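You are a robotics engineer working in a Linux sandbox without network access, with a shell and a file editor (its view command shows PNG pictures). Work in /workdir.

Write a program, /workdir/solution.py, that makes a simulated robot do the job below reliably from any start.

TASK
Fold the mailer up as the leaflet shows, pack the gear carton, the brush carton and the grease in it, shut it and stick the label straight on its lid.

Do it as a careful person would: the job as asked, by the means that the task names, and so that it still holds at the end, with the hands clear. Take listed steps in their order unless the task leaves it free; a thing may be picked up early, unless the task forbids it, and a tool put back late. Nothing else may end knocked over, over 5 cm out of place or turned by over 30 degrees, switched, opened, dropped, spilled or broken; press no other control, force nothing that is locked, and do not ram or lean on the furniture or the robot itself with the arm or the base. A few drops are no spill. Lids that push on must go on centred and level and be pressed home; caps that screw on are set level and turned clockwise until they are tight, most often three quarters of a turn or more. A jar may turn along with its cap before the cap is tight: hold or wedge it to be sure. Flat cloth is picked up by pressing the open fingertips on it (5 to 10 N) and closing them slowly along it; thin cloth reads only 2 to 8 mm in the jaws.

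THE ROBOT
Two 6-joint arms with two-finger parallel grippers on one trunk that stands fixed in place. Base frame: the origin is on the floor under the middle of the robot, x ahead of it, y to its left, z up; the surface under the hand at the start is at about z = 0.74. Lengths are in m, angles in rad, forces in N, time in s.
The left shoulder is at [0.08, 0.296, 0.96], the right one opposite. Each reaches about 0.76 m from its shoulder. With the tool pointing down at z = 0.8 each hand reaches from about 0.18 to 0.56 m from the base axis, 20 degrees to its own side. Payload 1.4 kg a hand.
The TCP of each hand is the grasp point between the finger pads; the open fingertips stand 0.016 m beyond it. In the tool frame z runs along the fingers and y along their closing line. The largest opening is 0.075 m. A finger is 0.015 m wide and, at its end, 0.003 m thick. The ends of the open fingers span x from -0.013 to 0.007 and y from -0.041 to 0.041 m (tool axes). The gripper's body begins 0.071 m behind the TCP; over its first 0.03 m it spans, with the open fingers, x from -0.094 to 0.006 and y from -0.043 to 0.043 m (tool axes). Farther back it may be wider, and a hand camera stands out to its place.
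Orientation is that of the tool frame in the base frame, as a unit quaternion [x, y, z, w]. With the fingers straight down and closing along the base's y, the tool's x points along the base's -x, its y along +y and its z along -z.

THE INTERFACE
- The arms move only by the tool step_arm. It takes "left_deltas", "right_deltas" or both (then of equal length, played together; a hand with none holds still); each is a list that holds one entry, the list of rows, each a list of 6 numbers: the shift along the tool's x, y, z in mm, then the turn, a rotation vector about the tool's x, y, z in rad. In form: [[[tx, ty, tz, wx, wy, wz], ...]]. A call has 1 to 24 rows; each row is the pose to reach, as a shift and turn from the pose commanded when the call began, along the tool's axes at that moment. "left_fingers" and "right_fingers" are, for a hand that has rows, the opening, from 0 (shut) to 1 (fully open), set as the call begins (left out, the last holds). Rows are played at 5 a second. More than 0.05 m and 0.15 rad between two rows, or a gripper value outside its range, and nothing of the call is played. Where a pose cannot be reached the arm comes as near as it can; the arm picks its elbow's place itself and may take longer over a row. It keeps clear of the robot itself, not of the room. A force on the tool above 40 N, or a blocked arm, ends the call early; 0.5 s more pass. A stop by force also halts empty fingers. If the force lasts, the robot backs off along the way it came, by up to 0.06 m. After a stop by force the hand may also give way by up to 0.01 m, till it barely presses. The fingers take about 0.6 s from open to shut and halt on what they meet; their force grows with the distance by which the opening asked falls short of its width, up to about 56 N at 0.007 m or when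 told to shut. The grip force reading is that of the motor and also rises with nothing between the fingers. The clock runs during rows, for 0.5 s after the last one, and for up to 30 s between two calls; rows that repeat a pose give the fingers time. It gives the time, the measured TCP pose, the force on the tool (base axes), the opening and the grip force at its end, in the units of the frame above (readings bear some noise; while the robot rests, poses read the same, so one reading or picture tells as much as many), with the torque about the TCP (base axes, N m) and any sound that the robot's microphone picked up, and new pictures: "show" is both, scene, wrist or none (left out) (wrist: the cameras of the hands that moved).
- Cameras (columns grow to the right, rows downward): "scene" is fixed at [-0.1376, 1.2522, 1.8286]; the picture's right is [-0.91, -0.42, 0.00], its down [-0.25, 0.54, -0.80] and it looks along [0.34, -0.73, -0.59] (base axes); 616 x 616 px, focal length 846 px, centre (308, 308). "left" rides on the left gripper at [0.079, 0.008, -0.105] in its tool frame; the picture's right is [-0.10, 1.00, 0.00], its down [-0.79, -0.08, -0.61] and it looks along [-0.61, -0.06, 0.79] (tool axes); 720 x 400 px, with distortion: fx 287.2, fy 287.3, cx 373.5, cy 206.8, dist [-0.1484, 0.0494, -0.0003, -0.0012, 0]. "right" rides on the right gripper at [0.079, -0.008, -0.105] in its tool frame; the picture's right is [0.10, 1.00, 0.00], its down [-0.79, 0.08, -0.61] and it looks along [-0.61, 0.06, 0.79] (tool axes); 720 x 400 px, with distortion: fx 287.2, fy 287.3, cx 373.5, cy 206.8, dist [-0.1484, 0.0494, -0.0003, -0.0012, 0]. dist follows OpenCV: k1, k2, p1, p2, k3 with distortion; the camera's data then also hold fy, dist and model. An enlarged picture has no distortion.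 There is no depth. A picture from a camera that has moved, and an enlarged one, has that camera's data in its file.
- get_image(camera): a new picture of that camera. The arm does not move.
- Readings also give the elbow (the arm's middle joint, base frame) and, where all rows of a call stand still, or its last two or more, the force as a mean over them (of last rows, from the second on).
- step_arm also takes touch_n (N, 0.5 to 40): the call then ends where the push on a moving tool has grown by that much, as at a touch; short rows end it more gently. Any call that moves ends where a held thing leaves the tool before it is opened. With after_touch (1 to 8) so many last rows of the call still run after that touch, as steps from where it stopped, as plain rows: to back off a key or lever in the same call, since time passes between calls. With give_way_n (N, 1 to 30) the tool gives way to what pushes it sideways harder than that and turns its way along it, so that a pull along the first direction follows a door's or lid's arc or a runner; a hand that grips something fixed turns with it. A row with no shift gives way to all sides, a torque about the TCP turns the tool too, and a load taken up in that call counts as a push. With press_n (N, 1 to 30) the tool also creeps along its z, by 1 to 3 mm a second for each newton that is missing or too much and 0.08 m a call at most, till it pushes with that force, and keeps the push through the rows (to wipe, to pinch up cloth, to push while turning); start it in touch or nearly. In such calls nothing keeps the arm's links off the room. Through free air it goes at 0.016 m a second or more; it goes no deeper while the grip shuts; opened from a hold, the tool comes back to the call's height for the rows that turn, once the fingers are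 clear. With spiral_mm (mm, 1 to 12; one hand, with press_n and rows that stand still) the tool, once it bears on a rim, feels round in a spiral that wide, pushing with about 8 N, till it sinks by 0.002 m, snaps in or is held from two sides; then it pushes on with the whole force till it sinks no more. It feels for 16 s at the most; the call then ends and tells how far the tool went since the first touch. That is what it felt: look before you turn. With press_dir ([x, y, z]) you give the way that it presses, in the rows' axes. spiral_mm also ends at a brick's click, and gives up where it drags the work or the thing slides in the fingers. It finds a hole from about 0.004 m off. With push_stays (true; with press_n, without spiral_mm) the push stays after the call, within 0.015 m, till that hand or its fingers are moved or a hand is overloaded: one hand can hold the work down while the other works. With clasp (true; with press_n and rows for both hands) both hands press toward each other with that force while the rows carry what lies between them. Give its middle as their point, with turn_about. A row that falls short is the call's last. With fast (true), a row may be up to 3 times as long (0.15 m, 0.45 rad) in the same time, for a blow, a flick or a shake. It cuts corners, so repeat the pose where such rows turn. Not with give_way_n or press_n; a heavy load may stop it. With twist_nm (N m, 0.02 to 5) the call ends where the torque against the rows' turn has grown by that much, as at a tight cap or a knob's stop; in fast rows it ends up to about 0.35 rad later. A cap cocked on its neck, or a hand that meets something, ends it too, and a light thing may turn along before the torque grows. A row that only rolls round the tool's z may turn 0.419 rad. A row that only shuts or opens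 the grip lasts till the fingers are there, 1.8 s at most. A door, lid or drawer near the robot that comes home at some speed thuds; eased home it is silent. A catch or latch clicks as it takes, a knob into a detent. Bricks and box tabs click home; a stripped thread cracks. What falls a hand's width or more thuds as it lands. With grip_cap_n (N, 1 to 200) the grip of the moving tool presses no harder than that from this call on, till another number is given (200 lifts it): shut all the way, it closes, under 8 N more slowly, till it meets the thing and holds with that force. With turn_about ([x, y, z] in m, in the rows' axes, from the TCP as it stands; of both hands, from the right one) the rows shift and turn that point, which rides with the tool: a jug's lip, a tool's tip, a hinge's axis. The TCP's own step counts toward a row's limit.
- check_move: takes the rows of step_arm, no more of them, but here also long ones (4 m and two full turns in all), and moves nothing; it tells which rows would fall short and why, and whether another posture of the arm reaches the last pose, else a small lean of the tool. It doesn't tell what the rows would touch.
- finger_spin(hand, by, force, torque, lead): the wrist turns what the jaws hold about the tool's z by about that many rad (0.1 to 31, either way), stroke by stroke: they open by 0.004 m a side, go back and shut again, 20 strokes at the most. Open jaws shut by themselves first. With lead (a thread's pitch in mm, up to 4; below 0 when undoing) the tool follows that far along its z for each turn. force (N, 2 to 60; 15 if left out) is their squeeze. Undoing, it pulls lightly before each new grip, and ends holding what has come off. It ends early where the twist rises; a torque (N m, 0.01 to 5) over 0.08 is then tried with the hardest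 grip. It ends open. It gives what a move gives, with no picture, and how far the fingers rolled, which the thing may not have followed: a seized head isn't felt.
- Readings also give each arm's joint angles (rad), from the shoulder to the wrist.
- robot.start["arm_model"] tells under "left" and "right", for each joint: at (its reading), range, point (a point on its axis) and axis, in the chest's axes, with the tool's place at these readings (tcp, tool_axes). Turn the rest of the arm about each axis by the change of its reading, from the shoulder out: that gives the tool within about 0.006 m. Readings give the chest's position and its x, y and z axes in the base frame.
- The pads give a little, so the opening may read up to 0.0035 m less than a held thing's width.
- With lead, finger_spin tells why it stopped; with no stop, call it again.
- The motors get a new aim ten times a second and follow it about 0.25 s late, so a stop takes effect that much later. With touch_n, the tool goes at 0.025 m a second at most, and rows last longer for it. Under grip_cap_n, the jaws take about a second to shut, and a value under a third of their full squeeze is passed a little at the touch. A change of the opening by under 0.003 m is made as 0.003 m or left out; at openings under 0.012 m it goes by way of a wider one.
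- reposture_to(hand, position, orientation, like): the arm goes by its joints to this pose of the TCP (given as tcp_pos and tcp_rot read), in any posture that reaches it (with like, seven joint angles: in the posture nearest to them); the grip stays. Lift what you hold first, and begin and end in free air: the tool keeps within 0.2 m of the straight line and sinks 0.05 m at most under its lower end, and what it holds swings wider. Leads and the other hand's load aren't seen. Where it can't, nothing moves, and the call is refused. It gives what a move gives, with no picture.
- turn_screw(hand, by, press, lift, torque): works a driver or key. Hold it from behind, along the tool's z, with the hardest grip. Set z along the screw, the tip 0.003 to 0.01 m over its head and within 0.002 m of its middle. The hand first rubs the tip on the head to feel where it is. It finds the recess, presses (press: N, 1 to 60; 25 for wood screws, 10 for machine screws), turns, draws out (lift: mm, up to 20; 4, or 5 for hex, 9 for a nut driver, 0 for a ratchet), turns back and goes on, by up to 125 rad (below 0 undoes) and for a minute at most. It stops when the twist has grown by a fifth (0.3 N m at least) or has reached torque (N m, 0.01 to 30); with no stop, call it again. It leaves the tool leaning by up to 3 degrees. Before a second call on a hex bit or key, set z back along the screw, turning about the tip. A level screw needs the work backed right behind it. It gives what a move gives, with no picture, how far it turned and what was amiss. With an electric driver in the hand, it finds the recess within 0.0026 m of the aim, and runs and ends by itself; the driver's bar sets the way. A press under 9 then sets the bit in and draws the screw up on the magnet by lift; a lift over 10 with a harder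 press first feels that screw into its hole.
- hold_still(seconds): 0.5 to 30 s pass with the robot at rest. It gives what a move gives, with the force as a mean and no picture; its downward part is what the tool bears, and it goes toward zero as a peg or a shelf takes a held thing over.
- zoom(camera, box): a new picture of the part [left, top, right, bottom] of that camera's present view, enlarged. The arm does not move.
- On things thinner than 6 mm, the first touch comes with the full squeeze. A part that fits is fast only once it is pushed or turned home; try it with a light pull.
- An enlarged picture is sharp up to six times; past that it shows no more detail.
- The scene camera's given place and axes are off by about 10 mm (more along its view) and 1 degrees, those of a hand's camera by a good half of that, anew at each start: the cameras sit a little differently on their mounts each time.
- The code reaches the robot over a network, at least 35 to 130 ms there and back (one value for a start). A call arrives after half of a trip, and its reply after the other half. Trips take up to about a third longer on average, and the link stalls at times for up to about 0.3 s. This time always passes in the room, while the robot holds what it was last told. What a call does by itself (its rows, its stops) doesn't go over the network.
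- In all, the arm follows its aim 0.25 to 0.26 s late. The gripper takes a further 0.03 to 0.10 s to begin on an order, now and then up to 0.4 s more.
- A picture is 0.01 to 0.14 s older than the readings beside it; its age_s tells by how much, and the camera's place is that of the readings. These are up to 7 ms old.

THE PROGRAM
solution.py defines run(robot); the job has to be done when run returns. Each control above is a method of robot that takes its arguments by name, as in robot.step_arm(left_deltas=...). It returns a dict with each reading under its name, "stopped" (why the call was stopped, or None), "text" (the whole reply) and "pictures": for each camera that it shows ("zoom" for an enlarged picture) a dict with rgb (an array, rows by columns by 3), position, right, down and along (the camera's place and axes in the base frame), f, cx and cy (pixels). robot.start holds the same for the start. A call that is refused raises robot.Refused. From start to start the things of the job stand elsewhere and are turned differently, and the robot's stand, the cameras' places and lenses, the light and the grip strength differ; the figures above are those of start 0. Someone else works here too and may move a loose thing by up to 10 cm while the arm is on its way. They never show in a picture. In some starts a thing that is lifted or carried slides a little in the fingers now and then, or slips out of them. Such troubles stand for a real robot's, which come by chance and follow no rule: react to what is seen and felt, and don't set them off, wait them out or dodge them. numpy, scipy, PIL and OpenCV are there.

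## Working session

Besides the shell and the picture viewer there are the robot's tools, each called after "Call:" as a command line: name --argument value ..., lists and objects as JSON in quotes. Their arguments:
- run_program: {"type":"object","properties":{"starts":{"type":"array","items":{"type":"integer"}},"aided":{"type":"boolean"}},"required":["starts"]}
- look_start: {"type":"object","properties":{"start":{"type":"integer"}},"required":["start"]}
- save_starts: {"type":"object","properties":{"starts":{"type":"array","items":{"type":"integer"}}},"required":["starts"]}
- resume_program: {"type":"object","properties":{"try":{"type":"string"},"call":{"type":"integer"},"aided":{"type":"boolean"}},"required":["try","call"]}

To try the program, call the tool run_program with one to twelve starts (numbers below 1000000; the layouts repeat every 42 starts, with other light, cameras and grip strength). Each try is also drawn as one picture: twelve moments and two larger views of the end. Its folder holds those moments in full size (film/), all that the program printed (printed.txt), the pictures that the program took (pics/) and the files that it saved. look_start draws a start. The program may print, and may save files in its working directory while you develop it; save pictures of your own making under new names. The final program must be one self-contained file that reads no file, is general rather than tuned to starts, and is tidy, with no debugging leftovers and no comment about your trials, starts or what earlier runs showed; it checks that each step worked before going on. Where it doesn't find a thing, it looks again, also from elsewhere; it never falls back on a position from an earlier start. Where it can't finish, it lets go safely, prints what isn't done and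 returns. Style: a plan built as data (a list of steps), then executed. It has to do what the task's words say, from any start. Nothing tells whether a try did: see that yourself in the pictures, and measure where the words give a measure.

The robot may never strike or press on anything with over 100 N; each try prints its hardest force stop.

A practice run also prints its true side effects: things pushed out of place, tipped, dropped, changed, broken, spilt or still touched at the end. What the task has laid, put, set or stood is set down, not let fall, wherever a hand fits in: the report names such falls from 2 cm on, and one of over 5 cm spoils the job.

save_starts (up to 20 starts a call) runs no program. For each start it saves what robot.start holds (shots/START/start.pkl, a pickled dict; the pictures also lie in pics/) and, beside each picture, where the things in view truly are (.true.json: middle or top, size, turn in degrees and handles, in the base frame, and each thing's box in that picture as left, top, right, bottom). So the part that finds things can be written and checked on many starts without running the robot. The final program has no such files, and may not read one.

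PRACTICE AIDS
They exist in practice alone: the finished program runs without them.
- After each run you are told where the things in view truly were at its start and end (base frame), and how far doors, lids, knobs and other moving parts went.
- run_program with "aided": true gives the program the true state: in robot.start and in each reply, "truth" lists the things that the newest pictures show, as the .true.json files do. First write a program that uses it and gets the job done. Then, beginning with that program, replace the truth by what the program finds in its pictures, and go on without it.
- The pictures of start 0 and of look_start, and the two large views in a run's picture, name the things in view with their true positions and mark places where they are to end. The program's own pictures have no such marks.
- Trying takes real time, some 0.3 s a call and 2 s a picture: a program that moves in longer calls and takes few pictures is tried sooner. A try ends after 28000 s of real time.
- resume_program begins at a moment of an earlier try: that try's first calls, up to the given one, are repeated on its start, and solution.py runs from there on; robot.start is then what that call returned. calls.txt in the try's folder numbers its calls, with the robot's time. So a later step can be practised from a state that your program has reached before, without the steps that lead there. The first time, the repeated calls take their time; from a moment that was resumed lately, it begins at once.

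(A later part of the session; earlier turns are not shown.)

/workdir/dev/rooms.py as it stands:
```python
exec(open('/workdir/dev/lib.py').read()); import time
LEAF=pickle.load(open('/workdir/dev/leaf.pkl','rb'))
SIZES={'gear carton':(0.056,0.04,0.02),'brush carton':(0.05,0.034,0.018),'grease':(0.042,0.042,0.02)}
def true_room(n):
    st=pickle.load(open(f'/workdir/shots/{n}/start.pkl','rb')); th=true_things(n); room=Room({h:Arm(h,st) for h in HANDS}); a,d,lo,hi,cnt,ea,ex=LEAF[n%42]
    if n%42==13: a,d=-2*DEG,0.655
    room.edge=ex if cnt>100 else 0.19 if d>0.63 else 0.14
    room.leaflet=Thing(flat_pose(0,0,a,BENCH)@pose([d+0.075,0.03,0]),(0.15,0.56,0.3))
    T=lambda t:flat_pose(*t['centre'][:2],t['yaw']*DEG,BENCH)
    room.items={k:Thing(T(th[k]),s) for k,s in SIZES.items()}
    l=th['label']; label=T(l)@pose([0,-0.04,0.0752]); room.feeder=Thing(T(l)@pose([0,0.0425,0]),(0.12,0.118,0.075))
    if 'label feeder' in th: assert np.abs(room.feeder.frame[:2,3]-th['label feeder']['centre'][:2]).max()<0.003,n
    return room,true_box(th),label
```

Call:
run_program --starts '[25,0,1,4,8,12]' --aided true

```text
start 25: the program ran to its end; ended at 109 s after 50 calls; force stops 0; side effects: none; picture: runs/059_start25/film.png
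truly, at the start (base frame, m): mailer middle [0.378, 0.029, 0.741], turned -98.0 degrees; gear carton middle [0.332, 0.429, 0.75], turned 99.0 degrees; mailer inside top [0.382, 0.028, 0.743], turned -98.0 degrees; brush carton middle [0.478, 0.304, 0.749], turned 145.0 degrees; grease middle [0.57, 0.261, 0.75], turned 3.0 degrees; label middle [0.486, -0.283, 0.815], turned -114.0 degrees; label feeder middle [0.525, -0.3, 0.777], turned -114.0 degrees; mailer right inner wall middle [0.351, -0.156, 0.741], turned to 0.0 degrees (shut 90.0, open 0.0); mailer right wall top middle [0.356, -0.124, 0.741], turned to 0.0 degrees (shut 90.0, open 0.0); mailer right outer wall middle [0.361, -0.092, 0.741], turned to -0.0 degrees (shut 90.0, open 0.0); mailer right front ear middle [0.278, -0.072, 0.741], turned to -0.0 degrees (shut 90.0, open 0.0); mailer right back ear middle [0.445, -0.097, 0.741], turned to 0.0 degrees (shut 90.0, open 0.0); mailer left inner wall middle [0.405, 0.214, 0.741], turned to 0.0 degrees (shut 90.0, open 0.0); mailer right lid wing middle [0.532, -0.098, 0.741], turned to 0.0 degrees (shut 90.0, open 0.0)
truly, at the end (base frame, m): mailer middle [0.378, 0.029, 0.741], turned -98.0 degrees; gear carton middle [0.332, 0.429, 0.75], turned 99.0 degrees; mailer inside top [0.382, 0.028, 0.743], turned -98.0 degrees; brush carton middle [0.478, 0.304, 0.749], turned 145.0 degrees; grease middle [0.57, 0.261, 0.75], turned 3.0 degrees; label middle [0.486, -0.283, 0.815], turned -114.0 degrees; mailer back wall middle [0.463, 0.017, 0.741], turned to -0.0 degrees (shut 90.0, open 0.0); mailer right back ear middle [0.445, -0.097, 0.741], turned to 0.0 degrees (shut 90.0, open 0.0); mailer lid middle [0.546, 0.004, 0.741], turned to -0.0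 degrees (shut 90.0, open 0.0); mailer right lid wing middle [0.532, -0.098, 0.741], turned to 0.0 degrees (shut 90.0, open 0.0); mailer right outer wall middle [0.361, -0.092, 0.741], turned to -0.0 degrees (shut 90.0, open 0.0); mailer tuck flap middle [0.625, -0.007, 0.741], turned to -0.0 degrees (shut 90.0, open 0.0); mailer right wall top middle [0.356, -0.124, 0.741], turned to 0.0 degrees (shut 90.0, open 0.0); mailer left back ear middle [0.478, 0.13, 0.741], turned to 0.0 degrees (shut 90.0, open 0.0); mailer left lid wing middle [0.562, 0.107, 0.741], turned to 0.0 degrees (shut 90.0, open 0.0); mailer right inner wall middle [0.351, -0.156, 0.741], turned to 0.0 degrees (shut 90.0, open 0.0)
truly, parts that move: mailer right inner wall turns from 90 (shut) to 0 (open) degrees: 0 at the start, 0 to 0 on the way, 0 at the end; mailer right wall top turns from 90 (shut) to 0 (open) degrees: 0 at the start, 0 to 0 on the way, 0 at the end; mailer right outer wall turns from 90 (shut) to 0 (open) degrees: -0 at the start, -0 to -0 on the way, -0 at the end; mailer right front ear turns from 90 (shut) to 0 (open) degrees: -0 at the start, -0 to -0 on the way, -0 at the end; mailer right back ear turns from 90 (shut) to 0 (open) degrees: 0 at the start, 0 to 0 on the way, 0 at the end; mailer left inner wall turns from 90 (shut) to 0 (open) degrees: 0 at the start, 0 to 0 on the way, 0 at the end; mailer right lid wing turns from 90 (shut) to 0 (open) degrees: 0 at the start, 0 to 0 on the way, 0 at the end; mailer front wall turns from 90 (shut) to 0 (open) degrees: 0 at the start, 0 to 0 on the way, 0 at the end
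Stopped because the right hand can't reach [ 0.49 -0.06  0.87]. Not done: the whole job.

start 0: the program ran to its end; ended at 2075 s after 1052 calls; force stops 0; side effects: none; picture: runs/059_start0/film.png
truly, at the start (base frame, m): mailer middle [0.377, 0.004, 0.741], turned -104.0 degrees; gear carton middle [0.301, 0.287, 0.75], turned -97.0 degrees; mailer inside top [0.381, 0.003, 0.743], turned -104.0 degrees; brush carton middle [0.638, 0.302, 0.749], turned 142.0 degrees; grease middle [0.419, 0.329, 0.75], turned 54.0 degrees; label middle [0.46, -0.302, 0.815], turned -61.0 degrees; mailer right outer wall middle [0.347, -0.114, 0.741], turned to -0.0 degrees (shut 90.0, open 0.0); mailer right front ear middle [0.267, -0.086, 0.741], turned to -0.0 degrees (shut 90.0, open 0.0); mailer right wall top middle [0.339, -0.146, 0.741], turned to 0.0 degrees (shut 90.0, open 0.0); mailer right inner wall middle [0.331, -0.177, 0.741], turned to 0.0 degrees (shut 90.0, open 0.0); mailer left front ear middle [0.323, 0.136, 0.741], turned to -0.0 degrees (shut 90.0, open 0.0); mailer right back ear middle [0.43, -0.127, 0.741], turned to 0.0 degrees (shut 90.0, open 0.0); mailer front wall middle [0.294, 0.025, 0.741], turned to 0.0 degrees (shut 90.0, open 0.0); mailer left inner wall middle [0.423, 0.185, 0.741], turned to 0.0 degrees (shut 90.0, open 0.0); mailer left wall top middle [0.415, 0.155, 0.741], turned to 0.0 degrees (shut 90.0, open 0.0); mailer back wall middle [0.46, -0.017, 0.741], turned to -0.0 degrees (shut 90.0, open 0.0)
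truly, at the end (base frame, m): mailer middle [0.33, 0.021, 0.741], turned -91.0 degrees; gear carton middle [0.327, -0.023, 0.753], turned -177.0 degrees; mailer inside top [0.334, 0.021, 0.743], turned -91.0 degrees; brush carton middle [0.326, 0.027, 0.752], turned 1.0 degrees; grease middle [0.325, 0.076, 0.753], turned -11.0 degrees; label middle [0.46, -0.302, 0.815], turned -61.0 degrees; label feeder middle [0.498, -0.281, 0.777], turned -61.0 degrees
truly, parts that move: mailer right outer wall turns from 90 (shut) to 0 (open) degrees: -0 at the start, -0.2 to 90.5 on the way, 89.6 at the end; mailer right front ear turns from 90 (shut) to 0 (open) degrees: -0 at the start, -7.4 to 164.6 on the way, 89.5 at the end; mailer right wall top turns from 90 (shut) to 0 (open) degrees: 0 at the start, -6.3 to 99.4 on the way, 81.3 at the end; mailer right inner wall turns from 90 (shut) to 0 (open) degrees: 0 at the start, -14.7 to 98.9 on the way, 97.9 at the end; mailer left front ear turns from 90 (shut) to 0 (open) degrees: -0 at the start, -7.4 to 160.7 on the way, 89.5 at the end; mailer right back ear turns from 90 (shut) to 0 (open) degrees: 0 at the start, -33.5 to 152.7 on the way, 89.5 at the end; mailer front wall turns from 90 (shut) to 0 (open) degrees: 0 at the start, 0 to 138.4 on the way, 90.1 at the end; mailer left inner wall turns from 90 (shut) to 0 (open) degrees: 0 at the start, -0.2 to 109.3 on the way, 97.7 at the end
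Setback at 'loosen the creases': the right hand has no proper grip
Setback at 'loosen the creases': the right hand has no proper grip
Setback at 'loosen the creases': the right hand has no proper grip
Setback at 'raise the back wall': the card doesn't stay as it should
Setback at 'roll and lock the right wall': the card doesn't stay as it should
Setback at 'tuck the flap in': the card doesn't stay as it should
Setback at 'tuck the flap in': the card doesn't stay as it should
Setback at 'tuck the flap in': the card doesn't stay as it should
Setback at 'tuck the flap in': the card doesn't stay as it should
Stopped because the card doesn't stay as it should. Not done: tuck the flap in, press the lid home, stick the label on.

start 1: the program ran to its end; ended at 281 s after 132 calls; force stops 0; side effects: none; picture: runs/059_start1/film.png
truly, at the start (base frame, m): mailer middle [0.366, -0.053, 0.741], turned -121.0 degrees; gear carton middle [0.502, 0.267, 0.75], turned 29.0 degrees; mailer inside top [0.37, -0.055, 0.743], turned -121.0 degrees; brush carton middle [0.294, 0.13, 0.749], turned -148.0 degrees; grease middle [0.346, 0.217, 0.75], turned -118.0 degrees; label middle [0.562, -0.386, 0.815], turned -77.0 degrees; mailer left front ear middle [0.353, 0.089, 0.741], turned to -0.0 degrees (shut 90.0, open 0.0); mailer left inner wall middle [0.462, 0.108, 0.741], turned to 0.0 degrees (shut 90.0, open 0.0); mailer left wall top middle [0.445, 0.08, 0.741], turned to 0.0 degrees (shut 90.0, open 0.0); mailer left outer wall middle [0.429, 0.053, 0.741], turned to -0.0 degrees (shut 90.0, open 0.0); mailer right outer wall middle [0.304, -0.158, 0.741], turned to -0.0 degrees (shut 90.0, open 0.0); mailer right front ear middle [0.235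, -0.108, 0.741], turned to -0.0 degrees (shut 90.0, open 0.0); mailer right wall top middle [0.287, -0.186, 0.741], turned to 0.0 degrees (shut 90.0, open 0.0); mailer front wall middle [0.293, -0.009, 0.741], turned to 0.0 degrees (shut 90.0, open 0.0); mailer right back ear middle [0.38, -0.194, 0.741], turned to 0.0 degrees (shut 90.0, open 0.0); mailer right inner wall middle [0.271, -0.213, 0.741], turned to 0.0 degrees (shut 90.0, open 0.0)
truly, at the end (base frame, m): mailer middle [0.366, -0.053, 0.741], turned -121.0 degrees; gear carton middle [0.502, 0.267, 0.75], turned 29.0 degrees; mailer inside top [0.37, -0.055, 0.743], turned -121.0 degrees; brush carton middle [0.294, 0.13, 0.749], turned -148.0 degrees; grease middle [0.346, 0.217, 0.75], turned -118.0 degrees; label middle [0.562, -0.386, 0.815], turned -77.0 degrees
truly, parts that move: mailer left front ear turns from 90 (shut) to 0 (open) degrees: -0 at the start, -0 to -0 on the way, 0 at the end; mailer left inner wall turns from 90 (shut) to 0 (open) degrees: 0 at the start, 0 to 0 on the way, -0 at the end; mailer left wall top turns from 90 (shut) to 0 (open) degrees: 0 at the start, 0 to 0 on the way, -0 at the end; mailer left outer wall turns from 90 (shut) to 0 (open) degrees: -0 at the start, -0 to -0 on the way, 0 at the end; mailer right outer wall turns from 90 (shut) to 0 (open) degrees: -0 at the start, -0 to -0 on the way, 0 at the end; mailer right front ear turns from 90 (shut) to 0 (open) degrees: -0 at the start, -0 to -0 on the way, -0 at the end; mailer right wall top turns from 90 (shut) to 0 (open) degrees: 0 at the start, 0 to 0 on the way, -0 at the end; mailer front wall turns from 90 (shut) to 0 (open) degrees: 0 at the start, 0 to 0 on the way, 0 at the end
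Setback at 'loosen the creases': the right hand has no proper grip
Setback at 'loosen the creases': the right hand has no proper grip
Setback at 'loosen the creases': the right hand has no proper grip
Setback at 'loosen the creases': the right hand has no proper grip
Stopped because the right hand has no proper grip. Not done: loosen the creases, raise the front wall, raise the back wall, turn in the right ears, turn in the left ears, roll and lock the left wall, roll and lock the right wall, pack the three items, turn in the lid's right wing, turn in the lid's left wing, lower the lid, tuck the flap in, press the lid home, stick the label on.

start 4: the program ran to its end; ended at 705 s after 329 calls; force stops 0; side effects: none; picture: runs/059_start4/film.png
truly, at the start (base frame, m): mailer middle [0.416, 0.016, 0.741], turned -72.0 degrees; gear carton middle [0.557, 0.276, 0.75], turned 141.0 degrees; mailer inside top [0.42, 0.017, 0.743], turned -72.0 degrees; brush carton middle [0.581, 0.367, 0.749], turned -48.0 degrees; grease middle [0.452, 0.273, 0.75], turned 166.0 degrees; label middle [0.575, -0.308, 0.815], turned -72.0 degrees; mailer front wall middle [0.335, -0.011, 0.741], turned to 0.0 degrees (shut 90.0, open 0.0); mailer right front ear middle [0.372, -0.12, 0.741], turned to -0.0 degrees (shut 90.0, open 0.0); mailer left front ear middle [0.301, 0.099, 0.741], turned to -0.0 degrees (shut 90.0, open 0.0); mailer right outer wall middle [0.455, -0.101, 0.741], turned to -0.0 degrees (shut 90.0, open 0.0); mailer right wall top middle [0.465, -0.132, 0.741], turned to 0.0 degrees (shut 90.0, open 0.0); mailer left outer wall middle [0.378, 0.132, 0.741], turned to -0.0 degrees (shut 90.0, open 0.0); mailer right inner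 wall middle [0.475, -0.162, 0.741], turned to 0.0 degrees (shut 90.0, open 0.0); mailer left wall top middle [0.368, 0.163, 0.741], turned to 0.0 degrees (shut 90.0, open 0.0); mailer back wall middle [0.498, 0.042, 0.741], turned to -0.0 degrees (shut 90.0, open 0.0); mailer right back ear middle [0.532, -0.067, 0.741], turned to 0.0 degrees (shut 90.0, open 0.0)
truly, at the end (base frame, m): mailer middle [0.449, 0.029, 0.742], turned -56.0 degrees; gear carton middle [0.557, 0.276, 0.75], turned 141.0 degrees; mailer inside top [0.452, 0.031, 0.743], turned -56.0 degrees; brush carton middle [0.581, 0.367, 0.749], turned -48.0 degrees; grease middle [0.452, 0.273, 0.75], turned 166.0 degrees; label middle [0.575, -0.308, 0.815], turned -72.0 degrees
truly, parts that move: mailer front wall turns from 90 (shut) to 0 (open) degrees: 0 at the start, -0.5 to 0.2 on the way, 0.1 at the end; mailer right front ear turns from 90 (shut) to 0 (open) degrees: -0 at the start, -0 to 0.1 on the way, 0.1 at the end; mailer left front ear turns from 90 (shut) to 0 (open) degrees: -0 at the start, -0 to 0.8 on the way, 0.8 at the end; mailer right outer wall turns from 90 (shut) to 0 (open) degrees: -0 at the start, -0 to 0.6 on the way, 0.1 at the end; mailer right wall top turns from 90 (shut) to 0 (open) degrees: 0 at the start, -0.1 to 0 on the way, -0 at the end; mailer left outer wall turns from 90 (shut) to 0 (open) degrees: -0 at the start, -0 to 0.9 on the way, 0.1 at the end; mailer right inner wall turns from 90 (shut) to 0 (open) degrees: 0 at the start, -0.1 to 0 on the way, 0 at the end; mailer left wall top turns from 90 (shut) to 0 (open) degrees: 0 at the start, 0 to 0 on the way, -0 at the end
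Setback at 'loosen the creases': the left hand has no proper grip
Setback at 'loosen the creases': the card doesn't stay as it should
Setback at 'loosen the creases': the card doesn't stay as it should
Setback at 'loosen the creases': the card doesn't stay as it should
Stopped because the card doesn't stay as it should. Not done: loosen the creases, raise the front wall, raise the back wall, turn in the right ears, turn in the left ears, roll and lock the left wall, roll and lock the right wall, pack the three items, turn in the lid's right wing, turn in the lid's left wing, lower the lid, tuck the flap in, press the lid home, stick the label on.

start 8: the program ran to its end; ended at 492 s after 242 calls; force stops 0; side effects: none; picture: runs/059_start8/film.png
truly, at the start (base frame, m): mailer middle [0.343, 0.009, 0.741], turned -129.0 degrees; gear carton middle [0.368, 0.25, 0.75], turned 89.0 degrees; mailer inside top [0.346, 0.007, 0.743], turned -129.0 degrees; brush carton middle [0.494, 0.326, 0.749], turned 68.0 degrees; grease middle [0.581, 0.165, 0.75], turned -65.0 degrees; label middle [0.426, -0.34, 0.815], turned -115.0 degrees; mailer right outer wall middle [0.266, -0.086, 0.741], turned to -0.0 degrees (shut 90.0, open 0.0); mailer right wall top middle [0.245, -0.111, 0.741], turned to 0.0 degrees (shut 90.0, open 0.0); mailer right front ear middle [0.205, -0.027, 0.741], turned to -0.0 degrees (shut 90.0, open 0.0); mailer right inner wall middle [0.225, -0.135, 0.741], turned to 0.0 degrees (shut 90.0, open 0.0); mailer right back ear middle [0.336, -0.133, 0.741], turned to 0.0 degrees (shut 90.0, open 0.0); mailer front wall middle [0.277, 0.063, 0.741], turned to 0.0 degrees (shut 90.0, open 0.0); mailer back wall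 middle [0.409, -0.045, 0.741], turned to -0.0 degrees (shut 90.0, open 0.0); mailer right lid wing middle [0.41, -0.179, 0.741], turned to 0.0 degrees (shut 90.0, open 0.0); mailer lid middle [0.474, -0.098, 0.741], turned to -0.0 degrees (shut 90.0, open 0.0); mailer left outer wall middle [0.421, 0.104, 0.741], turned to -0.0 degrees (shut 90.0, open 0.0)
truly, at the end (base frame, m): mailer middle [0.327, 0.009, 0.742], turned -124.0 degrees; gear carton middle [0.368, 0.25, 0.75], turned 89.0 degrees; mailer inside top [0.33, 0.007, 0.743], turned -124.0 degrees; brush carton middle [0.494, 0.326, 0.749], turned 68.0 degrees; grease middle [0.581, 0.165, 0.75], turned -65.0 degrees; label middle [0.426, -0.34, 0.815], turned -115.0 degrees
truly, parts that move: mailer right outer wall turns from 90 (shut) to 0 (open) degrees: -0 at the start, -0 to 0.1 on the way, 0 at the end; mailer right wall top turns from 90 (shut) to 0 (open) degrees: 0 at the start, 0 to 0 on the way, 0 at the end; mailer right front ear turns from 90 (shut) to 0 (open) degrees: -0 at the start, -0 to -0 on the way, -0 at the end; mailer right inner wall turns from 90 (shut) to 0 (open) degrees: 0 at the start, 0 to 0 on the way, 0 at the end; mailer right back ear turns from 90 (shut) to 0 (open) degrees: 0 at the start, 0 to 0.1 on the way, 0.1 at the end; mailer front wall turns from 90 (shut) to 0 (open) degrees: 0 at the start, -0.1 to 0.2 on the way, 0.2 at the end; mailer back wall turns from 90 (shut) to 0 (open) degrees: -0 at the start, -0 to 15 on the way, 1.2 at the end; mailer right lid wing turns from 90 (shut) to 0 (open) degrees: 0 at the start, 0 to 0 on the way, 0 at the end
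Setback at 'loosen the creases': the card doesn't stay as it should
Setback at 'loosen the creases': the right hand has no proper grip
Setback at 'loosen the creases': the card doesn't stay as it should
Setback at 'loosen the creases': the right hand has no proper grip
Stopped because the right hand has no proper grip. Not done: loosen the creases, raise the front wall, raise the back wall, turn in the right ears, turn in the left ears, roll and lock the left wall, roll and lock the right wall, pack the three items, turn in the lid's right wing, turn in the lid's left wing, lower the lid, tuck the flap in, press the lid home, stick the label on.

start 12: the program ran to its end; ended at 825 s after 388 calls; force stops 0; side effects: none; picture: runs/059_start12/film.png
truly, at the start (base frame, m): mailer middle [0.395, 0.023, 0.741], turned -72.0 degrees; gear carton middle [0.568, 0.323, 0.75], turned 46.0 degrees; mailer inside top [0.399, 0.024, 0.743], turned -72.0 degrees; brush carton middle [0.341, 0.334, 0.749], turned 81.0 degrees; grease middle [0.418, 0.253, 0.75], turned -78.0 degrees; label middle [0.464, -0.299, 0.815], turned -105.0 degrees; mailer left inner wall middle [0.338, 0.201, 0.741], turned to 0.0 degrees (shut 90.0, open 0.0); mailer left wall top middle [0.348, 0.17, 0.741], turned to 0.0 degrees (shut 90.0, open 0.0); mailer left outer wall middle [0.358, 0.14, 0.741], turned to -0.0 degrees (shut 90.0, open 0.0); mailer left front ear middle [0.28, 0.107, 0.741], turned to -0.0 degrees (shut 90.0, open 0.0); mailer left back ear middle [0.44, 0.158, 0.741], turned to 0.0 degrees (shut 90.0, open 0.0); label feeder middle [0.505, -0.31, 0.777], turned -105.0 degrees; mailer left lid wing middle [0.526, 0.173, 0.741], turned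 to 0.0 degrees (shut 90.0, open 0.0); mailer front wall middle [0.314, -0.003, 0.741], turned to 0.0 degrees (shut 90.0, open 0.0); mailer back wall middle [0.476, 0.049, 0.741], turned to -0.0 degrees (shut 90.0, open 0.0); mailer right inner wall middle [0.451, -0.155, 0.741], turned to 0.0 degrees (shut 90.0, open 0.0)
truly, at the end (base frame, m): mailer middle [0.443, 0.01, 0.742], turned -123.0 degrees; gear carton middle [0.568, 0.323, 0.75], turned 46.0 degrees; mailer inside top [0.446, 0.008, 0.743], turned -123.0 degrees; brush carton middle [0.341, 0.334, 0.749], turned 81.0 degrees; grease middle [0.418, 0.253, 0.75], turned -78.0 degrees; label middle [0.464, -0.299, 0.815], turned -105.0 degrees; label feeder middle [0.505, -0.31, 0.777], turned -105.0 degrees
truly, parts that move: mailer left inner wall turns from 90 (shut) to 0 (open) degrees: 0 at the start, -0.1 to 0 on the way, -0.1 at the end; mailer left wall top turns from 90 (shut) to 0 (open) degrees: 0 at the start, -0.2 to 0.2 on the way, 0.2 at the end; mailer left outer wall turns from 90 (shut) to 0 (open) degrees: -0 at the start, -0 to 0.9 on the way, 0.3 at the end; mailer left front ear turns from 90 (shut) to 0 (open) degrees: -0 at the start, -0 to 0.3 on the way, 0.2 at the end; mailer left back ear turns from 90 (shut) to 0 (open) degrees: 0 at the start, 0 to 0.6 on the way, 0.5 at the end; mailer left lid wing turns from 90 (shut) to 0 (open) degrees: 0 at the start, 0 to 0.6 on the way, 0.5 at the end; mailer front wall turns from 90 (shut) to 0 (open) degrees: 0 at the start, -0.4 to 16.3 on the way, 6.8 at the end; mailer back wall turns from 90 (shut) to 0 (open) degrees: -0 at the start, -0 to 60.8 on the way, 23.5 at the end
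Setback at 'loosen the creases': the card doesn't stay as it should
Setback at 'loosen the creases': the card doesn't stay as it should
Setback at 'loosen the creases': the card doesn't stay as it should
Setback at 'loosen the creases': the card doesn't stay as it should
Stopped because the card doesn't stay as it should. Not done: loosen the creases, raise the front wall, raise the back wall, turn in the right ears, turn in the left ears, roll and lock the left wall, roll and lock the right wall, pack the three items, turn in the lid's right wing, turn in the lid's left wing, lower the lid, tuck the flap in, press the lid home, stick the label on.
```

```bash
cd /workdir; for n in 25 0 1 4 8 12; do tail -1 runs/059_start$n/log.txt; stat -c '%y' runs/059_start$n/log.txt; done; cat runs/059_start25/log.txt | tail; cat runs/059_start1/log.txt | cut -c1-170| head -70
```

```text
## end call 50 t 109 pics 20 cpu 9 real 128
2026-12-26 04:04:30.030758797 +0000
## end call 1052 t 2075 pics 236 cpu 109 real 3426
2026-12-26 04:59:29.714610611 +0000
## end call 132 t 281 pics 42 cpu 70 real 426
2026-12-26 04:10:12.770743404 +0000
## end call 329 t 705 pics 79 cpu 104 real 904
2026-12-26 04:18:13.334721823 +0000
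## end call 242 t 492 pics 65 cpu 76 real 702
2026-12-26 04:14:07.762732851 +0000
## end call 388 t 825 pics 93 cpu 114 real 1104
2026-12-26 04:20:48.786714842 +0000
!!!! Stopped because the right hand can't reach [ 0.49 -0.06  0.87]. Not done: the whole job.
  let go 50
## end call 50 t 109 pics 20 cpu 9 real 128
   notice gear carton 69 [505 262 118] 
   notice brush carton 69 [300 128 121] 
   notice grease 69 [351 213 -118] 
   notice label 69 [564 -387 12] 
gauge [-0.4 4.3 -0.3]
edge 0.248 leaflet [795 -60 88] [0.15 0.44 0.3 ] pinch Pinch(cast=Cast(worker='right', side=-1), slope=40, skew=0)
## loosen the creases | call 69 t 155 pics 28 cpu 13 real 183
   route 52.9s from [370 -55 -31]
        loosen the creases             L-1 Bridge [370 -55 -46] 34 ['L-1 Bridge 3']
        raise the front wall           L-1 Pin [370 -55 -46] 24 
        raise the back wall            R+1 Pin [370 -55 -46] 35 
        turn in the right ears         R+1 WallPinch [410 -95 -31] 20 ['R+1 WallPinch 3']
        turn in the left ears          L-1 WallPinch [430 -195 6] 24 ['L-1 WallPinch 6']
        roll and lock the left wall    L-1 WallPinch [430 -195 6] 21 
        roll and lock the right wall   R+1 WallPinch [350 -115 21] 35 ['R+1 WallPinch 5']
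        pack the three items           L-1 - [350 -115 21] 28 
        turn in the lid's right wing   R+1 TuckPinch [370 -55 -1] 42 ['L-1 WallPinch 4']
        turn in the lid's left wing    L-1 TuckPinch [370 -55 -1] 26 
        lower the lid                  L-1 - [370 -55 -1] 53 
        tuck the flap in               L-1 Backstop [370 -55 -1] 42 
        press the lid home             L-1 - [370 -55 -1] 73 
        stick the label on             R-1 - [410 -75 14] 27 ['L-1 Clasp 3']
  take L-1 Bridge 69
   measure [72, 73] [370 -55 -31] moved[-0.0 0.1 0.1] 
     . 74 R [-92 -1 14] m[-0 1 -0] F[-0 0 -0] w55.2  box[0.0 0.0 0.0]
     . 75 R [-91 -1 9] m[-0 1 0] F[-0 0 0] w55.2  box[0.0 0.0 0.0]
     . 78 R [-90 -1 5] m[-2 1 1] F[-0 -0 -6] w55.2  box[0.0 0.0 0.0]
     . 79 R [-90 -0 5] m[-2 0 1] F[0 -0 -6] w0.0  box[0.2 0.1 -0.1]
!!!! Setback at 'loosen the creases': the right hand has no proper grip
  let go 79
   measure [85, 86] [370 -55 -31] moved[0.1 0.1 -0.1] front=0 back=0 lid=-0 tuck=-0 rfe=-0 rbe=-0 ro=0 rt=-0 ri=-0 rw=-0 lfe=0 lbe=0 lo=0 lt=-0 li=-0 lw=0
  take L-1 Bridge 86
   measure [88, 89] [370 -55 -31] moved[0.0 0.0 -0.0] 
     . 90 R [-91 -0 13] m[-0 0 0] F[0 0 0] w55.0  box[0.0 0.0 -0.0]
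     . 91 R [-92 -1 9] m[-0 1 -0] F[0 0 0] w55.0  box[0.0 0.0 -0.0]
     . 94 R [-90 -0 5] m[-2 0 0] F[-0 -0 -6] w55.0  box[0.0 0.0 -0.0]
     . 95 R [-90 -0 5] m[-2 0 1] F[-0 -0 -6] w0.0  box[0.0 0.0 -0.0]
!!!! Setback at 'loosen the creases': the right hand has no proper grip
  let go 95
   measure [101, 102] [370 -55 -31] moved[0.1 -0.1 0.1] front=0 back=0 lid=-0 tuck=0 rfe=-0 rbe=-0 ro=0 rt=-0 ri=-0 rw=-0 lfe=0 lbe=0 lo=0 lt=-0 li=-0 lw=0
  take L-1 Bridge 102
   measure [104, 105] [370 -55 -31] moved[-0.1 0.1 -0.1] 
     . 106 R [-91 0 13] m[-1 -0 0] F[-0 -0 -0] w55.0  box[0.0 0.0 -0.0]
     . 107 R [-91 -1 9] m[-0 1 0] F[-0 -0 -0] w55.0  box[0.0 0.0 -0.0]
     . 108 R [-90 1 5] m[-2 -1 1] F[-0 -0 -6] w55.0  box[0.0 0.0 -0.0]
     . 109 R [-90 -0 5] m[-2 0 0] F[0 -0 -6] w0.0  box[0.0 0.0 -0.0]
!!!! Setback at 'loosen the creases': the right hand has no proper grip
  let go 109
   measure [115, 116] [370 -55 -31] moved[0.0 -0.0 -0.0] front=0 back=0 lid=-0 tuck=0 rfe=-0 rbe=0 ro=0 rt=-0 ri=-0 rw=-0 lfe=0 lbe=0 lo=0 lt=-0 li=-0 lw=0
  take L-1 Bridge 116
   measure [118, 119] [370 -55 -31] moved[-0.0 0.0 -0.0] 
     . 120 R [-92 -1 13] m[-0 1 0] F[0 0 0] w55.2  box[0.0 0.0 -0.0]
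     . 121 R [-92 -1 10] m[-0 1 -0] F[-0 0 -0] w55.2  box[0.0 0.0 -0.0]
     . 125 R [-90 -1 5] m[-1 1 0] F[-0 -0 -6] w55.2  box[0.0 0.0 -0.0]
     . 126 R [-91 -1 5] m[-1 1 0] F[-0 -0 -6] w0.0  box[0.0 0.0 -0.0]
!!!! Setback at 'loosen the creases': the right hand has no proper grip
!!!! Stopped because the right hand has no proper grip. Not done: loosen the creases, raise the front wall, raise the back wall, turn in the right ears, turn in the left 
  let go 126
## end call 132 t 281 pics 42 cpu 70 real 426
```

```bash
cd /workdir; grep -n -A22 "def grip_bridge" old/src_v1/*.py | cut -c1-190; grep -n "R \[.*w\(0.0\|3[0-9]\)" runs/059_start0/log.txt | head -12; ps aux | grep dry.py | head -3; ls /tmp/dry | wc -l; tail -qn1 /tmp/dry/*/log.txt | awk '{print $4,$6,$8,$10}' | tr '\n' ';'; grep -l '!!!!\|Traceback' /tmp/dry/*/log.txt
```

```text
old/src_v1/g_fold.py:74:def grip_bridge(job, name, side, x):
old/src_v1/g_fold.py-75-    """Pinch the card between two slots, with the fingertips' corners in the slots."""
old/src_v1/g_fold.py-76-    arm = job.rig.arms[name]
old/src_v1/g_fold.py-77-    down = hand_at(side, x + 0.8, 0, 2, BRIDGE, CORNER)
old/src_v1/g_fold.py-78-    go(job, {name: [raised(down, 70), raised(down, 8)]}, fingers={name: 0.055})
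old/src_v1/g_fold.py-79-    offset = np.zeros(3)
old/src_v1/g_fold.py-80-    for _ in range(3):
old/src_v1/g_fold.py-81-        aim = pose(offset) @ down
old/src_v1/g_fold.py-82-        go(job, {name: [raised(aim, 6), aim, (aim, press(6))]}, 0.005)
old/src_v1/g_fold.py-83-        miss = (down - inverse(job.box) @ arm.tip)[:3, 3] * [1, 1, 0]
old/src_v1/g_fold.py-84-        job.rep('bridge', name)
old/src_v1/g_fold.py-85-        if abs(miss[0]) < 1.5 * MM:
old/src_v1/g_fold.py-86-            break
old/src_v1/g_fold.py-87-        offset += miss
old/src_v1/g_fold.py-88-    go(job, {name: (aim, press(6))}, fingers={name: 0.0}, grip_cap_n=35, rest=8)
old/src_v1/g_fold.py-89-    job.rep('pinched', name)
old/src_v1/g_fold.py-90-    if not 0.031 < arm.width < 0.037:
old/src_v1/g_fold.py-91-        raise Failed("the fingers missed the slots")
old/src_v1/g_fold.py-92-    job.grip = hand_at(side, x + 0.8, 0, 0.5, BRIDGE, CORNER)
old/src_v1/g_fold.py-93-    go(job, {name: job.grip})
old/src_v1/g_fold.py-94-
old/src_v1/g_fold.py-95-
old/src_v1/g_fold.py-96-def tilted(y, angle):
52:     . 98 R [-89 -1 4] m[-3 1 1] F[-0 -0 -6] w0.0  box[0.0 0.0 -0.0]
79:     . 150 R [-92 -1 2] m[-0 1 3] F[0 -0 -5] w33.9  box[0.6 -0.7 0.3]
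80:     . 151 R [-91 -0 3] m[-1 0 1] F[-0 -0 0] w33.9  box[0.6 -0.7 0.3]
82:     . 154 R [-73 -80 4] m[-3 2 -1] F[-0 0 -0] w33.9  box[-17.4 -8.5 52.7] tilt 1
83:     . 155 R [-92 -3 4] m[0 3 -1] F[0 0 -0] w33.9  box[-1.3 -3.9 0.1] tilt 1
115:     . 206 R [43 -114 6] m[2 -0 2] F[1 -2 4] w0.0  box[-0.1 -0.1 -0.1]
116:     . 207 R [45 -101 19] m[0 -3 -2] F[0 3 1] w0.0 front=38 box[-0.1 -0.1 -0.1]
117:     . 208 R [45 -93 30] m[-0 -2 1] F[0 2 2] w0.0 front=52 box[0.0 0.1 0.1]
118:     . 209 R [45 -81 42] m[-0 10 6] F[0 3 2] w0.0 front=68 box[0.2 0.2 -0.1]
119:     . 210 R [45 -37 31] m[-0 18 0] F[-1 4 -4] w0.0 front=128 box[0.2 0.2 -0.1]
120:     . 215 R [44 -80 93] m[1 0 -0] F[0 0 -0] w0.0 front=80 box[0.2 0.2 -0.1]
127:     . 227 R [189 6 12] m[1 0 0] F[0 -0 0] w36.1  box[0.0 0.0 -0.0]
agent     9929  0.0  0.0   4320  2664 ?        S    05:01   0:00 grep dry.py
116
594 1163 120 74;504 959 108 76;520 1001 110 36;575 1106 119 35;523 989 114 36;566 1104 118 40;603 1168 125 41;14 22 6 78;547 1062 113 40;566 1084 121 46;552 1098 116 38;556 1062 116 47;537 1011 113 83;594 1141 125 53;511 977 105 50;532 1002 110 42;550 1060 117 46;542 1002 115 42;550 1067 114 45;374 711 78 34;546 1070 116 48;550 1075 113 43;534 1025 112 46;560 1088 116 92;516 993 107 46;578 1123 123 44;390 779 82 39;511 982 107 40;499 954 106 37;508 970 106 41;580 1172 118 39;534 1028 115 40;581 1128 123 37;550 1085 114 37;514 983 108 67;532 999 114 37;533 1014 111 39;571 1085 122 69;502 960 104 84;529 1011 111 75;544 1052 114 76;529 1023 106 59;/tmp/dry/10/log.txt
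/tmp/dry/11/log.txt
/tmp/dry/12/log.txt
/tmp/dry/15/log.txt
/tmp/dry/23/log.txt
/tmp/dry/26/log.txt
/tmp/dry/29/log.txt
/tmp/dry/30/log.txt
/tmp/dry/32/log.txt
/tmp/dry/34/log.txt
/tmp/dry/37/log.txt
/tmp/dry/4/log.txt
```

```bash
cd /workdir; for n in 0 4 8 12; do echo == $n; awk '/## loosen/{p=1} /## raise the front/{p=0} p' runs/059_start$n/log.txt | grep -v '^        ' | cut -c1-130 | head -42; done
```

```text
== 0
## loosen the creases | call 64 t 136 pics 28 cpu 12 real 162
  set aside gear carton 64
     . 66 L [-252 -142 74] m[-0 1 1] F[-0 -0 1] w65.8  box[0.1 -0.0 0.0]
   notice gear carton 67 [300 283 174] [2.3 0.1 -179.1]
     . 68 L [-254 -145 40] m[1 3 0] F[0 0 1] w65.8  box[0.1 -0.0 0.0]
     . 69 L [-254 -144 5] m[1 1 0] F[0 0 0] w65.8  box[0.1 -0.0 0.0]
     . 70 L [-254 -144 4] m[1 2 1] F[0 -0 2] w39.6  box[0.1 -0.0 0.0]
     . 71 L [-254 -142 40] m[1 -0 0] F[0 0 0] w39.6  box[0.0 0.1 0.1]
     . 73 L [-318 -157 19] m[-1 0 1] F[-0 0 1] w39.6  box[0.0 0.1 0.1]
     . 74 L [-318 -158 4] m[-1 1 1] F[-0 0 -0] w39.6  box[0.0 0.1 0.1]
     . 75 L [-318 -158 4] m[-1 1 1] F[-0 0 1] w47.5  box[0.0 0.1 0.1]
     . 76 L [-319 -156 65] m[0 -1 0] F[-0 -0 -0] w47.5  box[0.0 0.1 0.1]
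  put at [302 350 113]
  set aside brush carton 76
     . 78 L [-350 179 79] m[1 1 -2] F[0 -0 -0] w59.6  box[-0.0 0.2 0.1]
   notice brush carton 79 [637 293 -129] [-2.7 3.9 -0.6]
     . 80 L [-348 181 44] m[0 0 -2] F[0 -0 -0] w59.6  box[-0.0 0.2 0.1]
     . 81 L [-347 183 9] m[-0 -1 -2] F[-0 0 -0] w59.6  box[-0.0 0.2 0.1]
     . 82 L [-347 182 8] m[-1 -1 -0] F[-0 0 -0] w33.7  box[-0.0 0.2 0.1]
     . 83 L [-347 180 40] m[-1 1 2] F[-0 -0 1] w33.7  box[-0.0 0.2 0.1]
     . 85 L [-345 145 22] m[-1 1 1] F[-0 -1 1] w33.7  box[-0.0 0.2 0.1]
     . 86 L [-345 144 8] m[-1 2 -0] F[-0 -0 -1] w33.7  box[-0.0 0.2 0.1]
     . 87 L [-345 145 6] m[-1 1 2] F[-0 -0 0] w41.6  box[-0.0 0.2 0.1]
     . 88 L [-346 146 67] m[-0 -0 1] F[-0 -0 0] w41.6  box[-0.0 0.2 0.1]
  put at [602 300 -157]
   route 43.7s from [374 2 -15]
  take L-1 Bridge 88
   measure [91, 92] [374 2 -15] moved[0.1 -0.0 0.0] 
     . 93 R [-92 -1 14] m[1 1 -1] F[-0 0 -0] w55.2  box[0.0 0.0 -0.0]
     . 94 R [-92 -2 10] m[0 2 -1] F[-0 0 -0] w55.2  box[0.0 0.0 -0.0]
     . 97 R [-90 -1 3] m[-2 1 2] F[0 -0 -5] w55.2  box[0.0 0.0 -0.0]
     . 98 R [-89 -1 4] m[-3 1 1] F[-0 -0 -6] w0.0  box[0.0 0.0 -0.0]
!!!! Setback at 'loosen the creases': the right hand has no proper grip
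  let go 98
   measure [104, 105] [374 2 -14] moved[0.1 -0.1 0.1] front=0 back=0 lid=-0 tuck=-0 rfe=-0 rbe=-0 ro=0 rt=-0 ri=-0 rw=-0 lfe=0 lbe
  take L-1 Bridge 105
   measure [107, 108] [374 2 -15] moved[-0.1 0.1 -0.1] 
     . 109 R [-94 -2 15] m[2 2 -2] F[-1 0 -1] w55.4  box[0.0 0.0 -0.0]
     . 110 R [-93 -2 11] m[1 2 -2] F[-1 0 -1] w55.4  box[0.0 0.0 -0.0]
     . 113 R [-90 -1 4] m[-2 1 1] F[0 -0 -6] w55.4  box[0.0 0.0 -0.0]
     . 114 R [-89 -1 4] m[-3 1 2] F[-0 -0 -6] w0.4  box[0.2 -0.1 0.1]
!!!! Setback at 'loosen the creases': the right hand has no proper grip
== 4
## loosen the creases | call 65 t 139 pics 28 cpu 12 real 165
   route 42.7s from [418 16 18]
  take L-1 Bridge 65
   measure [68, 69] [418 16 18] moved[-0.1 -0.0 -0.2] 
     . 70 R [-92 -1 13] m[-0 1 -0] F[0 0 -0] w54.8  box[0.0 0.0 -0.0]
     . 71 R [-92 -1 9] m[-0 1 1] F[0 0 0] w54.8  box[0.0 0.0 -0.0]
     . 75 R [-91 -2 3] m[-0 2 2] F[0 -0 -5] w54.8  box[0.3 0.3 0.2]
     . 76 R [-91 -0 3] m[-0 0 2] F[-0 -0 -6] w34.0  box[1.1 0.3 0.2]
     . 77 R [-92 0 4] m[0 -0 -0] F[-1 0 -1] w34.0  box[0.6 -0.2 -0.2]
  carry to [438 -4 33] 77
     . 78 R [-63 -14 4] m[-0 3 0] F[0 0 0] w34.0  box[24.8 9.6 15.2]
     . 79 R [-92 -3 4] m[1 3 0] F[0 0 0] w34.0  box[-1.3 -2.9 0.0]
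   measure [81, 82, 83] [435 -5 33] moved[-1.3 -2.9 0.1] 
  take R+1 Bridge 83
     . 84 R [-91 1 4] m[1 2 0] F[0 0 0] w50.0  box[0.0 0.0 -0.0]
     . 85 R [-90 1 73] m[-0 2 1] F[0 0 -0] w50.0  box[0.0 0.0 -0.0]
   measure [90, 91] [435 -5 33] moved[-0.0 -0.1 -0.1] 
     . 92 L [-81 1 14] m[1 -1 -1] F[0 -0 -1] w54.8  box[0.0 0.0 -0.0]
     . 93 L [-80 1 10] m[-1 -1 -1] F[0 -0 -1] w54.8  box[0.0 0.0 -0.0]
     . 95 L [-82 0 5] m[2 -0 -0] F[1 -0 -7] w54.8  box[0.0 0.0 -0.0]
     . 96 L [-82 1 5] m[2 -1 -0] F[1 -0 -7] w0.0  box[0.0 0.0 -0.0]
!!!! Setback at 'loosen the creases': the left hand has no proper grip
  let go 96
   measure [102, 103] [435 -5 33] moved[0.0 0.1 0.1] front=0 back=-0 lid=0 tuck=-0 rfe=-0 rbe=0 ro=0 rt=0 ri=-0 rw=0 lfe=0 lbe=0 l
  take R+1 Bridge 103
   measure [105, 106] [435 -5 33] moved[-0.0 -0.1 -0.1] 
     . 107 L [-80 1 13] m[0 -1 0] F[0 0 -0] w55.1  box[0.0 0.0 -0.0]
     . 108 L [-80 1 9] m[0 -1 0] F[0 -0 -0] w55.1  box[0.0 0.0 -0.0]
     . 112 L [-82 1 5] m[2 -1 -0] F[0 -0 -7] w55.1  box[0.0 0.0 -0.0]
     . 113 L [-82 1 3] m[2 -1 2] F[-1 -0 -5] w34.0  box[-1.6 -0.6 -0.0]
     . 114 L [-82 0 3] m[2 -0 1] F[0 -0 -0] w34.0  box[-1.4 -1.0 -0.4]
  do loosen_moves  R+1 Bridge try 0 114
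     . 115 L [-82 5 25] m[2 -0 -1] F[1 -0 -2] w34.0 back=16 lid=3 box[-1.2 3.2 -0.4] tilt 20
     . 116 L [-82 16 42] m[1 1 -1] F[0 -0 -2] w34.0 back=37 box[-0.7 13.6 -0.2] tilt 40
     . 117 L [-82 31 55] m[2 2 -2] F[1 0 -2] w34.0 back=58 box[-0.3 29.8 -0.3] tilt 61
     . 119 L [-82 -1 3] m[2 1 2] F[0 0 0] w34.0 back=26 lid=0 box[-2.2 0.3 -0.0]
   !! 120 stopped in row 4 (left hand): the held thing left the tool; the commanded pose is now the 
     . 122 L [-86 -7 19] m[6 3 4] F[0 0 -2] w0.0 back=20 lid=-1 box[-0.9 7.0 -1.8]
     . 123 L [-88 -18 30] m[8 3 9] F[0 0 -1] w0.0  box[-0.9 7.1 -1.7]
     . 124 L [-86 -32 40] m[6 2 11] F[0 -0 0] w0.0  box[-0.9 7.0 -1.8]
     . 126 L [-80 -0 6] m[-1 0 -1] F[-0 -0 -0] w0.0  box[-0.9 7.0 -1.8]
   measure [129, 130, 131] [441 -0 31] moved[-0.9 7.0 -1.8] back=20 front=-0
== 8
## loosen the creases | call 76 t 153 pics 33 cpu 15 real 187
   route 52.1s from [345 9 -39]
  take L-1 Bridge 76
   measure [79, 80] [345 9 -39] moved[0.0 -0.1 -0.0] 
     . 81 R [-91 -1 13] m[-1 1 0] F[0 0 -0] w54.7  box[0.0 0.0 0.0]
     . 82 R [-91 -1 9] m[-1 1 -0] F[-0 0 -0] w54.7  box[0.0 0.0 0.0]
     . 86 R [-91 -1 4] m[-1 1 1] F[-1 0 -6] w54.7  box[0.0 0.0 0.0]
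     . 87 R [-92 -2 2] m[-0 2 3] F[0 0 -5] w34.0  box[1.0 -1.5 0.6]
     . 88 R [-91 -2 3] m[-1 2 1] F[0 0 0] w34.0  box[1.0 -1.5 0.6]
  do loosen_moves  L-1 Bridge try 0 88
     . 89 R [-90 4 25] m[-2 1 -0] F[-0 -0 -2] w34.0 back=15 lid=4 box[1.7 2.7 0.9] tilt 19
   !! 90 stopped in row 4 (right hand): the held thing left the tool; the commanded pose is now the
     . 92 R [-87 19 31] m[-5 -3 10] F[-1 -0 -1] w0.0 back=1 lid=-0 box[3.0 -6.7 2.2]
     . 93 R [-90 35 42] m[-2 -2 10] F[-0 -0 -0] w0.0  box[3.0 -6.7 2.2]
     . 95 R [-91 1 5] m[-1 -1 -0] F[-1 -0 -1] w0.0  box[3.0 -6.8 2.0]
     . 96 R [-82 -5 14] m[-10 1 9] F[-1 0 -1] w0.0  box[3.0 -6.8 2.0]
     . 97 R [-85 -17 29] m[-7 2 10] F[-1 0 -1] w0.0  box[3.0 -6.8 2.0]
     . 98 R [-86 -30 39] m[-6 0 11] F[0 -0 -0] w0.0  box[3.0 -6.8 2.0]
     . 100 R [-92 1 5] m[0 -1 -1] F[0 0 -0] w0.0  box[3.0 -6.8 2.0]
   measure [103, 104, 105] [338 10 -37] moved[3.0 -6.7 2.2] back=1 front=-0
  do loosen_moves  L-1 Bridge try 1 105
     . 108 R [-85 16 15] m[-9 -1 9] F[-1 -0 -1] w0.0  box[0.2 -0.0 -0.1]
     . 109 R [-88 29 32] m[-6 -2 9] F[-1 -1 -1] w0.0  box[0.0 0.0 -0.0]
     . 110 R [-90 46 42] m[-3 -2 10] F[0 -0 -0] w0.0  box[0.0 0.0 -0.0]
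     . 112 R [-94 12 5] m[-1 -2 -0] F[-1 -0 -1] w0.0  box[0.2 -0.0 -0.1]
     . 113 R [-84 5 13] m[-11 1 10] F[-0 0 -0] w0.0  box[0.4 -0.4 -0.1]
     . 114 R [-86 -6 29] m[-9 2 10] F[-1 1 -0] w0.0  box[0.4 -0.4 -0.1]
     . 115 R [-89 -20 40] m[-7 1 11] F[-1 0 -0] w0.0  box[0.4 -0.4 -0.1]
     . 117 R [-94 11 5] m[-0 -0 -0] F[-0 0 -0] w0.0  box[0.5 -0.1 -0.2]
   measure [119, 120, 121] [338 10 -38] moved[0.3 -0.2 -0.4] back=1 front=-0
  do loosen_moves  L-1 Bridge try 2 121
     . 123 R [-86 16 15] m[-9 -1 9] F[-0 -0 -1] w0.0  box[0.1 0.1 0.1]
     . 124 R [-87 28 30] m[-8 -2 11] F[-0 -0 -0] w0.0  box[0.0 0.0 0.0]
     . 125 R [-90 45 41] m[-4 -2 11] F[0 -0 -0] w0.0  box[0.0 0.0 0.0]
     . 127 R [-91 11 5] m[-4 -1 -1] F[-1 -0 -1] w0.0  box[-0.2 0.2 0.3]
     . 128 R [-85 5 14] m[-10 1 9] F[0 0 -0] w0.0  box[-0.2 0.2 0.3]
     . 129 R [-87 -7 29] m[-8 2 10] F[-1 0 -1] w0.0  box[-0.2 0.2 0.3]
     . 130 R [-89 -20 39] m[-7 0 12] F[-1 0 0] w0.0  box[-0.2 0.2 0.3]
     . 132 R [-94 11 5] m[-1 -1 -1] F[-0 -0 -0] w0.0  box[-0.2 0.2 0.3]
   measure [135, 136, 137] [338 10 -37] moved[-0.4 0.2 0.4] back=1 front=-0
!!!! Setback at 'loosen the creases': the card doesn't stay as it should
  let go 137
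== 12
## loosen the creases | call 66 t 138 pics 28 cpu 12 real 168
   route 38.5s from [398 27 18]
  take L-1 Bridge 66
   measure [69, 70] [398 27 18] moved[-0.1 0.0 -0.0] 
     . 71 R [-93 -1 13] m[1 1 -0] F[-0 0 -0] w55.3  box[0.0 0.0 0.0]
     . 72 R [-92 -1 8] m[0 1 1] F[0 -0 1] w55.3  box[0.0 0.0 0.0]
     . 75 R [-92 -2 4] m[-0 2 1] F[-0 0 -6] w55.2  box[0.0 0.0 0.0]
     . 76 R [-93 -1 4] m[1 1 1] F[-0 -0 -6] w34.0  box[0.1 0.2 0.2]
     . 77 R [-92 -0 4] m[0 0 -0] F[0 0 -0] w34.0  box[0.0 0.0 0.0]
  carry to [438 7 -35] 77
     . 78 R [-23 103 4] m[-2 2 -0] F[-0 0 -0] w34.2  box[34.2 31.5 -52.2]
     . 79 R [-90 0 4] m[-2 -0 -0] F[-0 -0 -0] w34.2  box[2.1 2.0 0.3]
   measure [81, 82, 83] [438 4 -34] moved[2.0 2.0 0.4] 
  take L-1 Bridge 83
     . 84 R [-92 -1 4] m[-2 -1 -0] F[-0 -0 -0] w50.1  box[0.1 -0.2 0.1]
     . 85 R [-92 1 73] m[-2 -3 0] F[-0 -0 0] w50.1  box[0.1 -0.2 0.1]
   measure [87, 88] [438 4 -34] moved[0.3 -0.3 0.1] 
     . 89 R [81 -2 12] m[-1 2 1] F[0 0 1] w54.6  box[0.0 0.0 0.0]
     . 90 R [81 -2 7] m[-1 2 2] F[0 0 1] w54.6  box[0.0 0.0 0.0]
     . 94 R [81 -1 4] m[-1 1 1] F[0 0 -6] w54.6  box[0.1 -0.2 -0.1]
     . 95 R [80 -0 4] m[-0 0 1] F[0 -0 -5] w34.0  box[0.8 0.6 0.0]
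     . 96 R [81 -1 3] m[-1 1 0] F[-0 -0 0] w34.0  box[0.6 0.3 0.3]
  do loosen_moves  L-1 Bridge try 0 96
     . 98 R [81 5 25] m[-1 -0 -1] F[-1 -0 -3] w34.0 back=17 lid=2 box[0.8 3.3 0.4] tilt 20
     . 99 R [81 16 42] m[-1 1 -1] F[-0 -0 -2] w34.0 back=38 box[0.1 14.3 0.0] tilt 40
     . 100 R [81 32 55] m[-1 1 -2] F[-1 0 -2] w34.0 back=59 box[-0.1 30.6 -0.2] tilt 61
     . 102 R [82 -1 4] m[-1 1 1] F[-0 0 -0] w34.0 back=26 lid=1 box[1.4 -0.4 0.1]
     . 103 R [82 -5 24] m[-2 1 -0] F[-0 1 -3] w34.0 front=14 box[2.1 -2.8 0.1] tilt 17
   !! 104 stopped in row 3 (right hand): the held thing left the tool; the commanded pose is now the
     . 106 R [89 -18 28] m[-8 4 11] F[0 -0 0] w0.0 front=-0 back=21 lid=-1 box[1.8 4.0 1.4]
     . 107 R [84 -32 42] m[-4 2 9] F[-0 0 0] w0.0  box[1.7 3.9 1.5]
     . 109 R [79 1 5] m[1 -1 -1] F[-0 0 -0] w0.0  box[1.7 3.9 1.5]
   measure [111, 112, 113] [440 0 -33] moved[1.7 3.9 1.5] back=21 front=0
  do loosen_moves  L-1 Bridge try 1 113
     . 115 R [84 -1 17] m[-6 -0 8] F[1 0 1] w0.0  box[0.0 0.0 -0.0]
     . 116 R [82 12 32] m[-4 -1 9] F[-0 0 0] w0.0  box[0.1 0.0 -0.0]
     . 117 R [82 30 43] m[-2 -3 10] F[-0 -0 -0] w0.0  box[0.1 0.0 -0.0]
     . 119 R [78 -6 5] m[0 -0 -1] F[-1 0 -1] w0.0  box[0.0 0.0 -0.0]
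     . 120 R [89 -15 14] m[-10 5 10] F[1 -0 1] w0.0  box[-0.1 0.2 0.2]
     . 121 R [87 -25 29] m[-9 4 11] F[0 -0 0] w0.0  box[-0.0 0.1 0.2]
     . 122 R [81 -38 42] m[-4 2 9] F[-0 0 0] w0.0  box[-0.1 0.2 0.2]
     . 124 R [77 -5 6] m[1 -1 -1] F[-0 0 -0] w0.0  box[-0.1 0.2 0.2]
```

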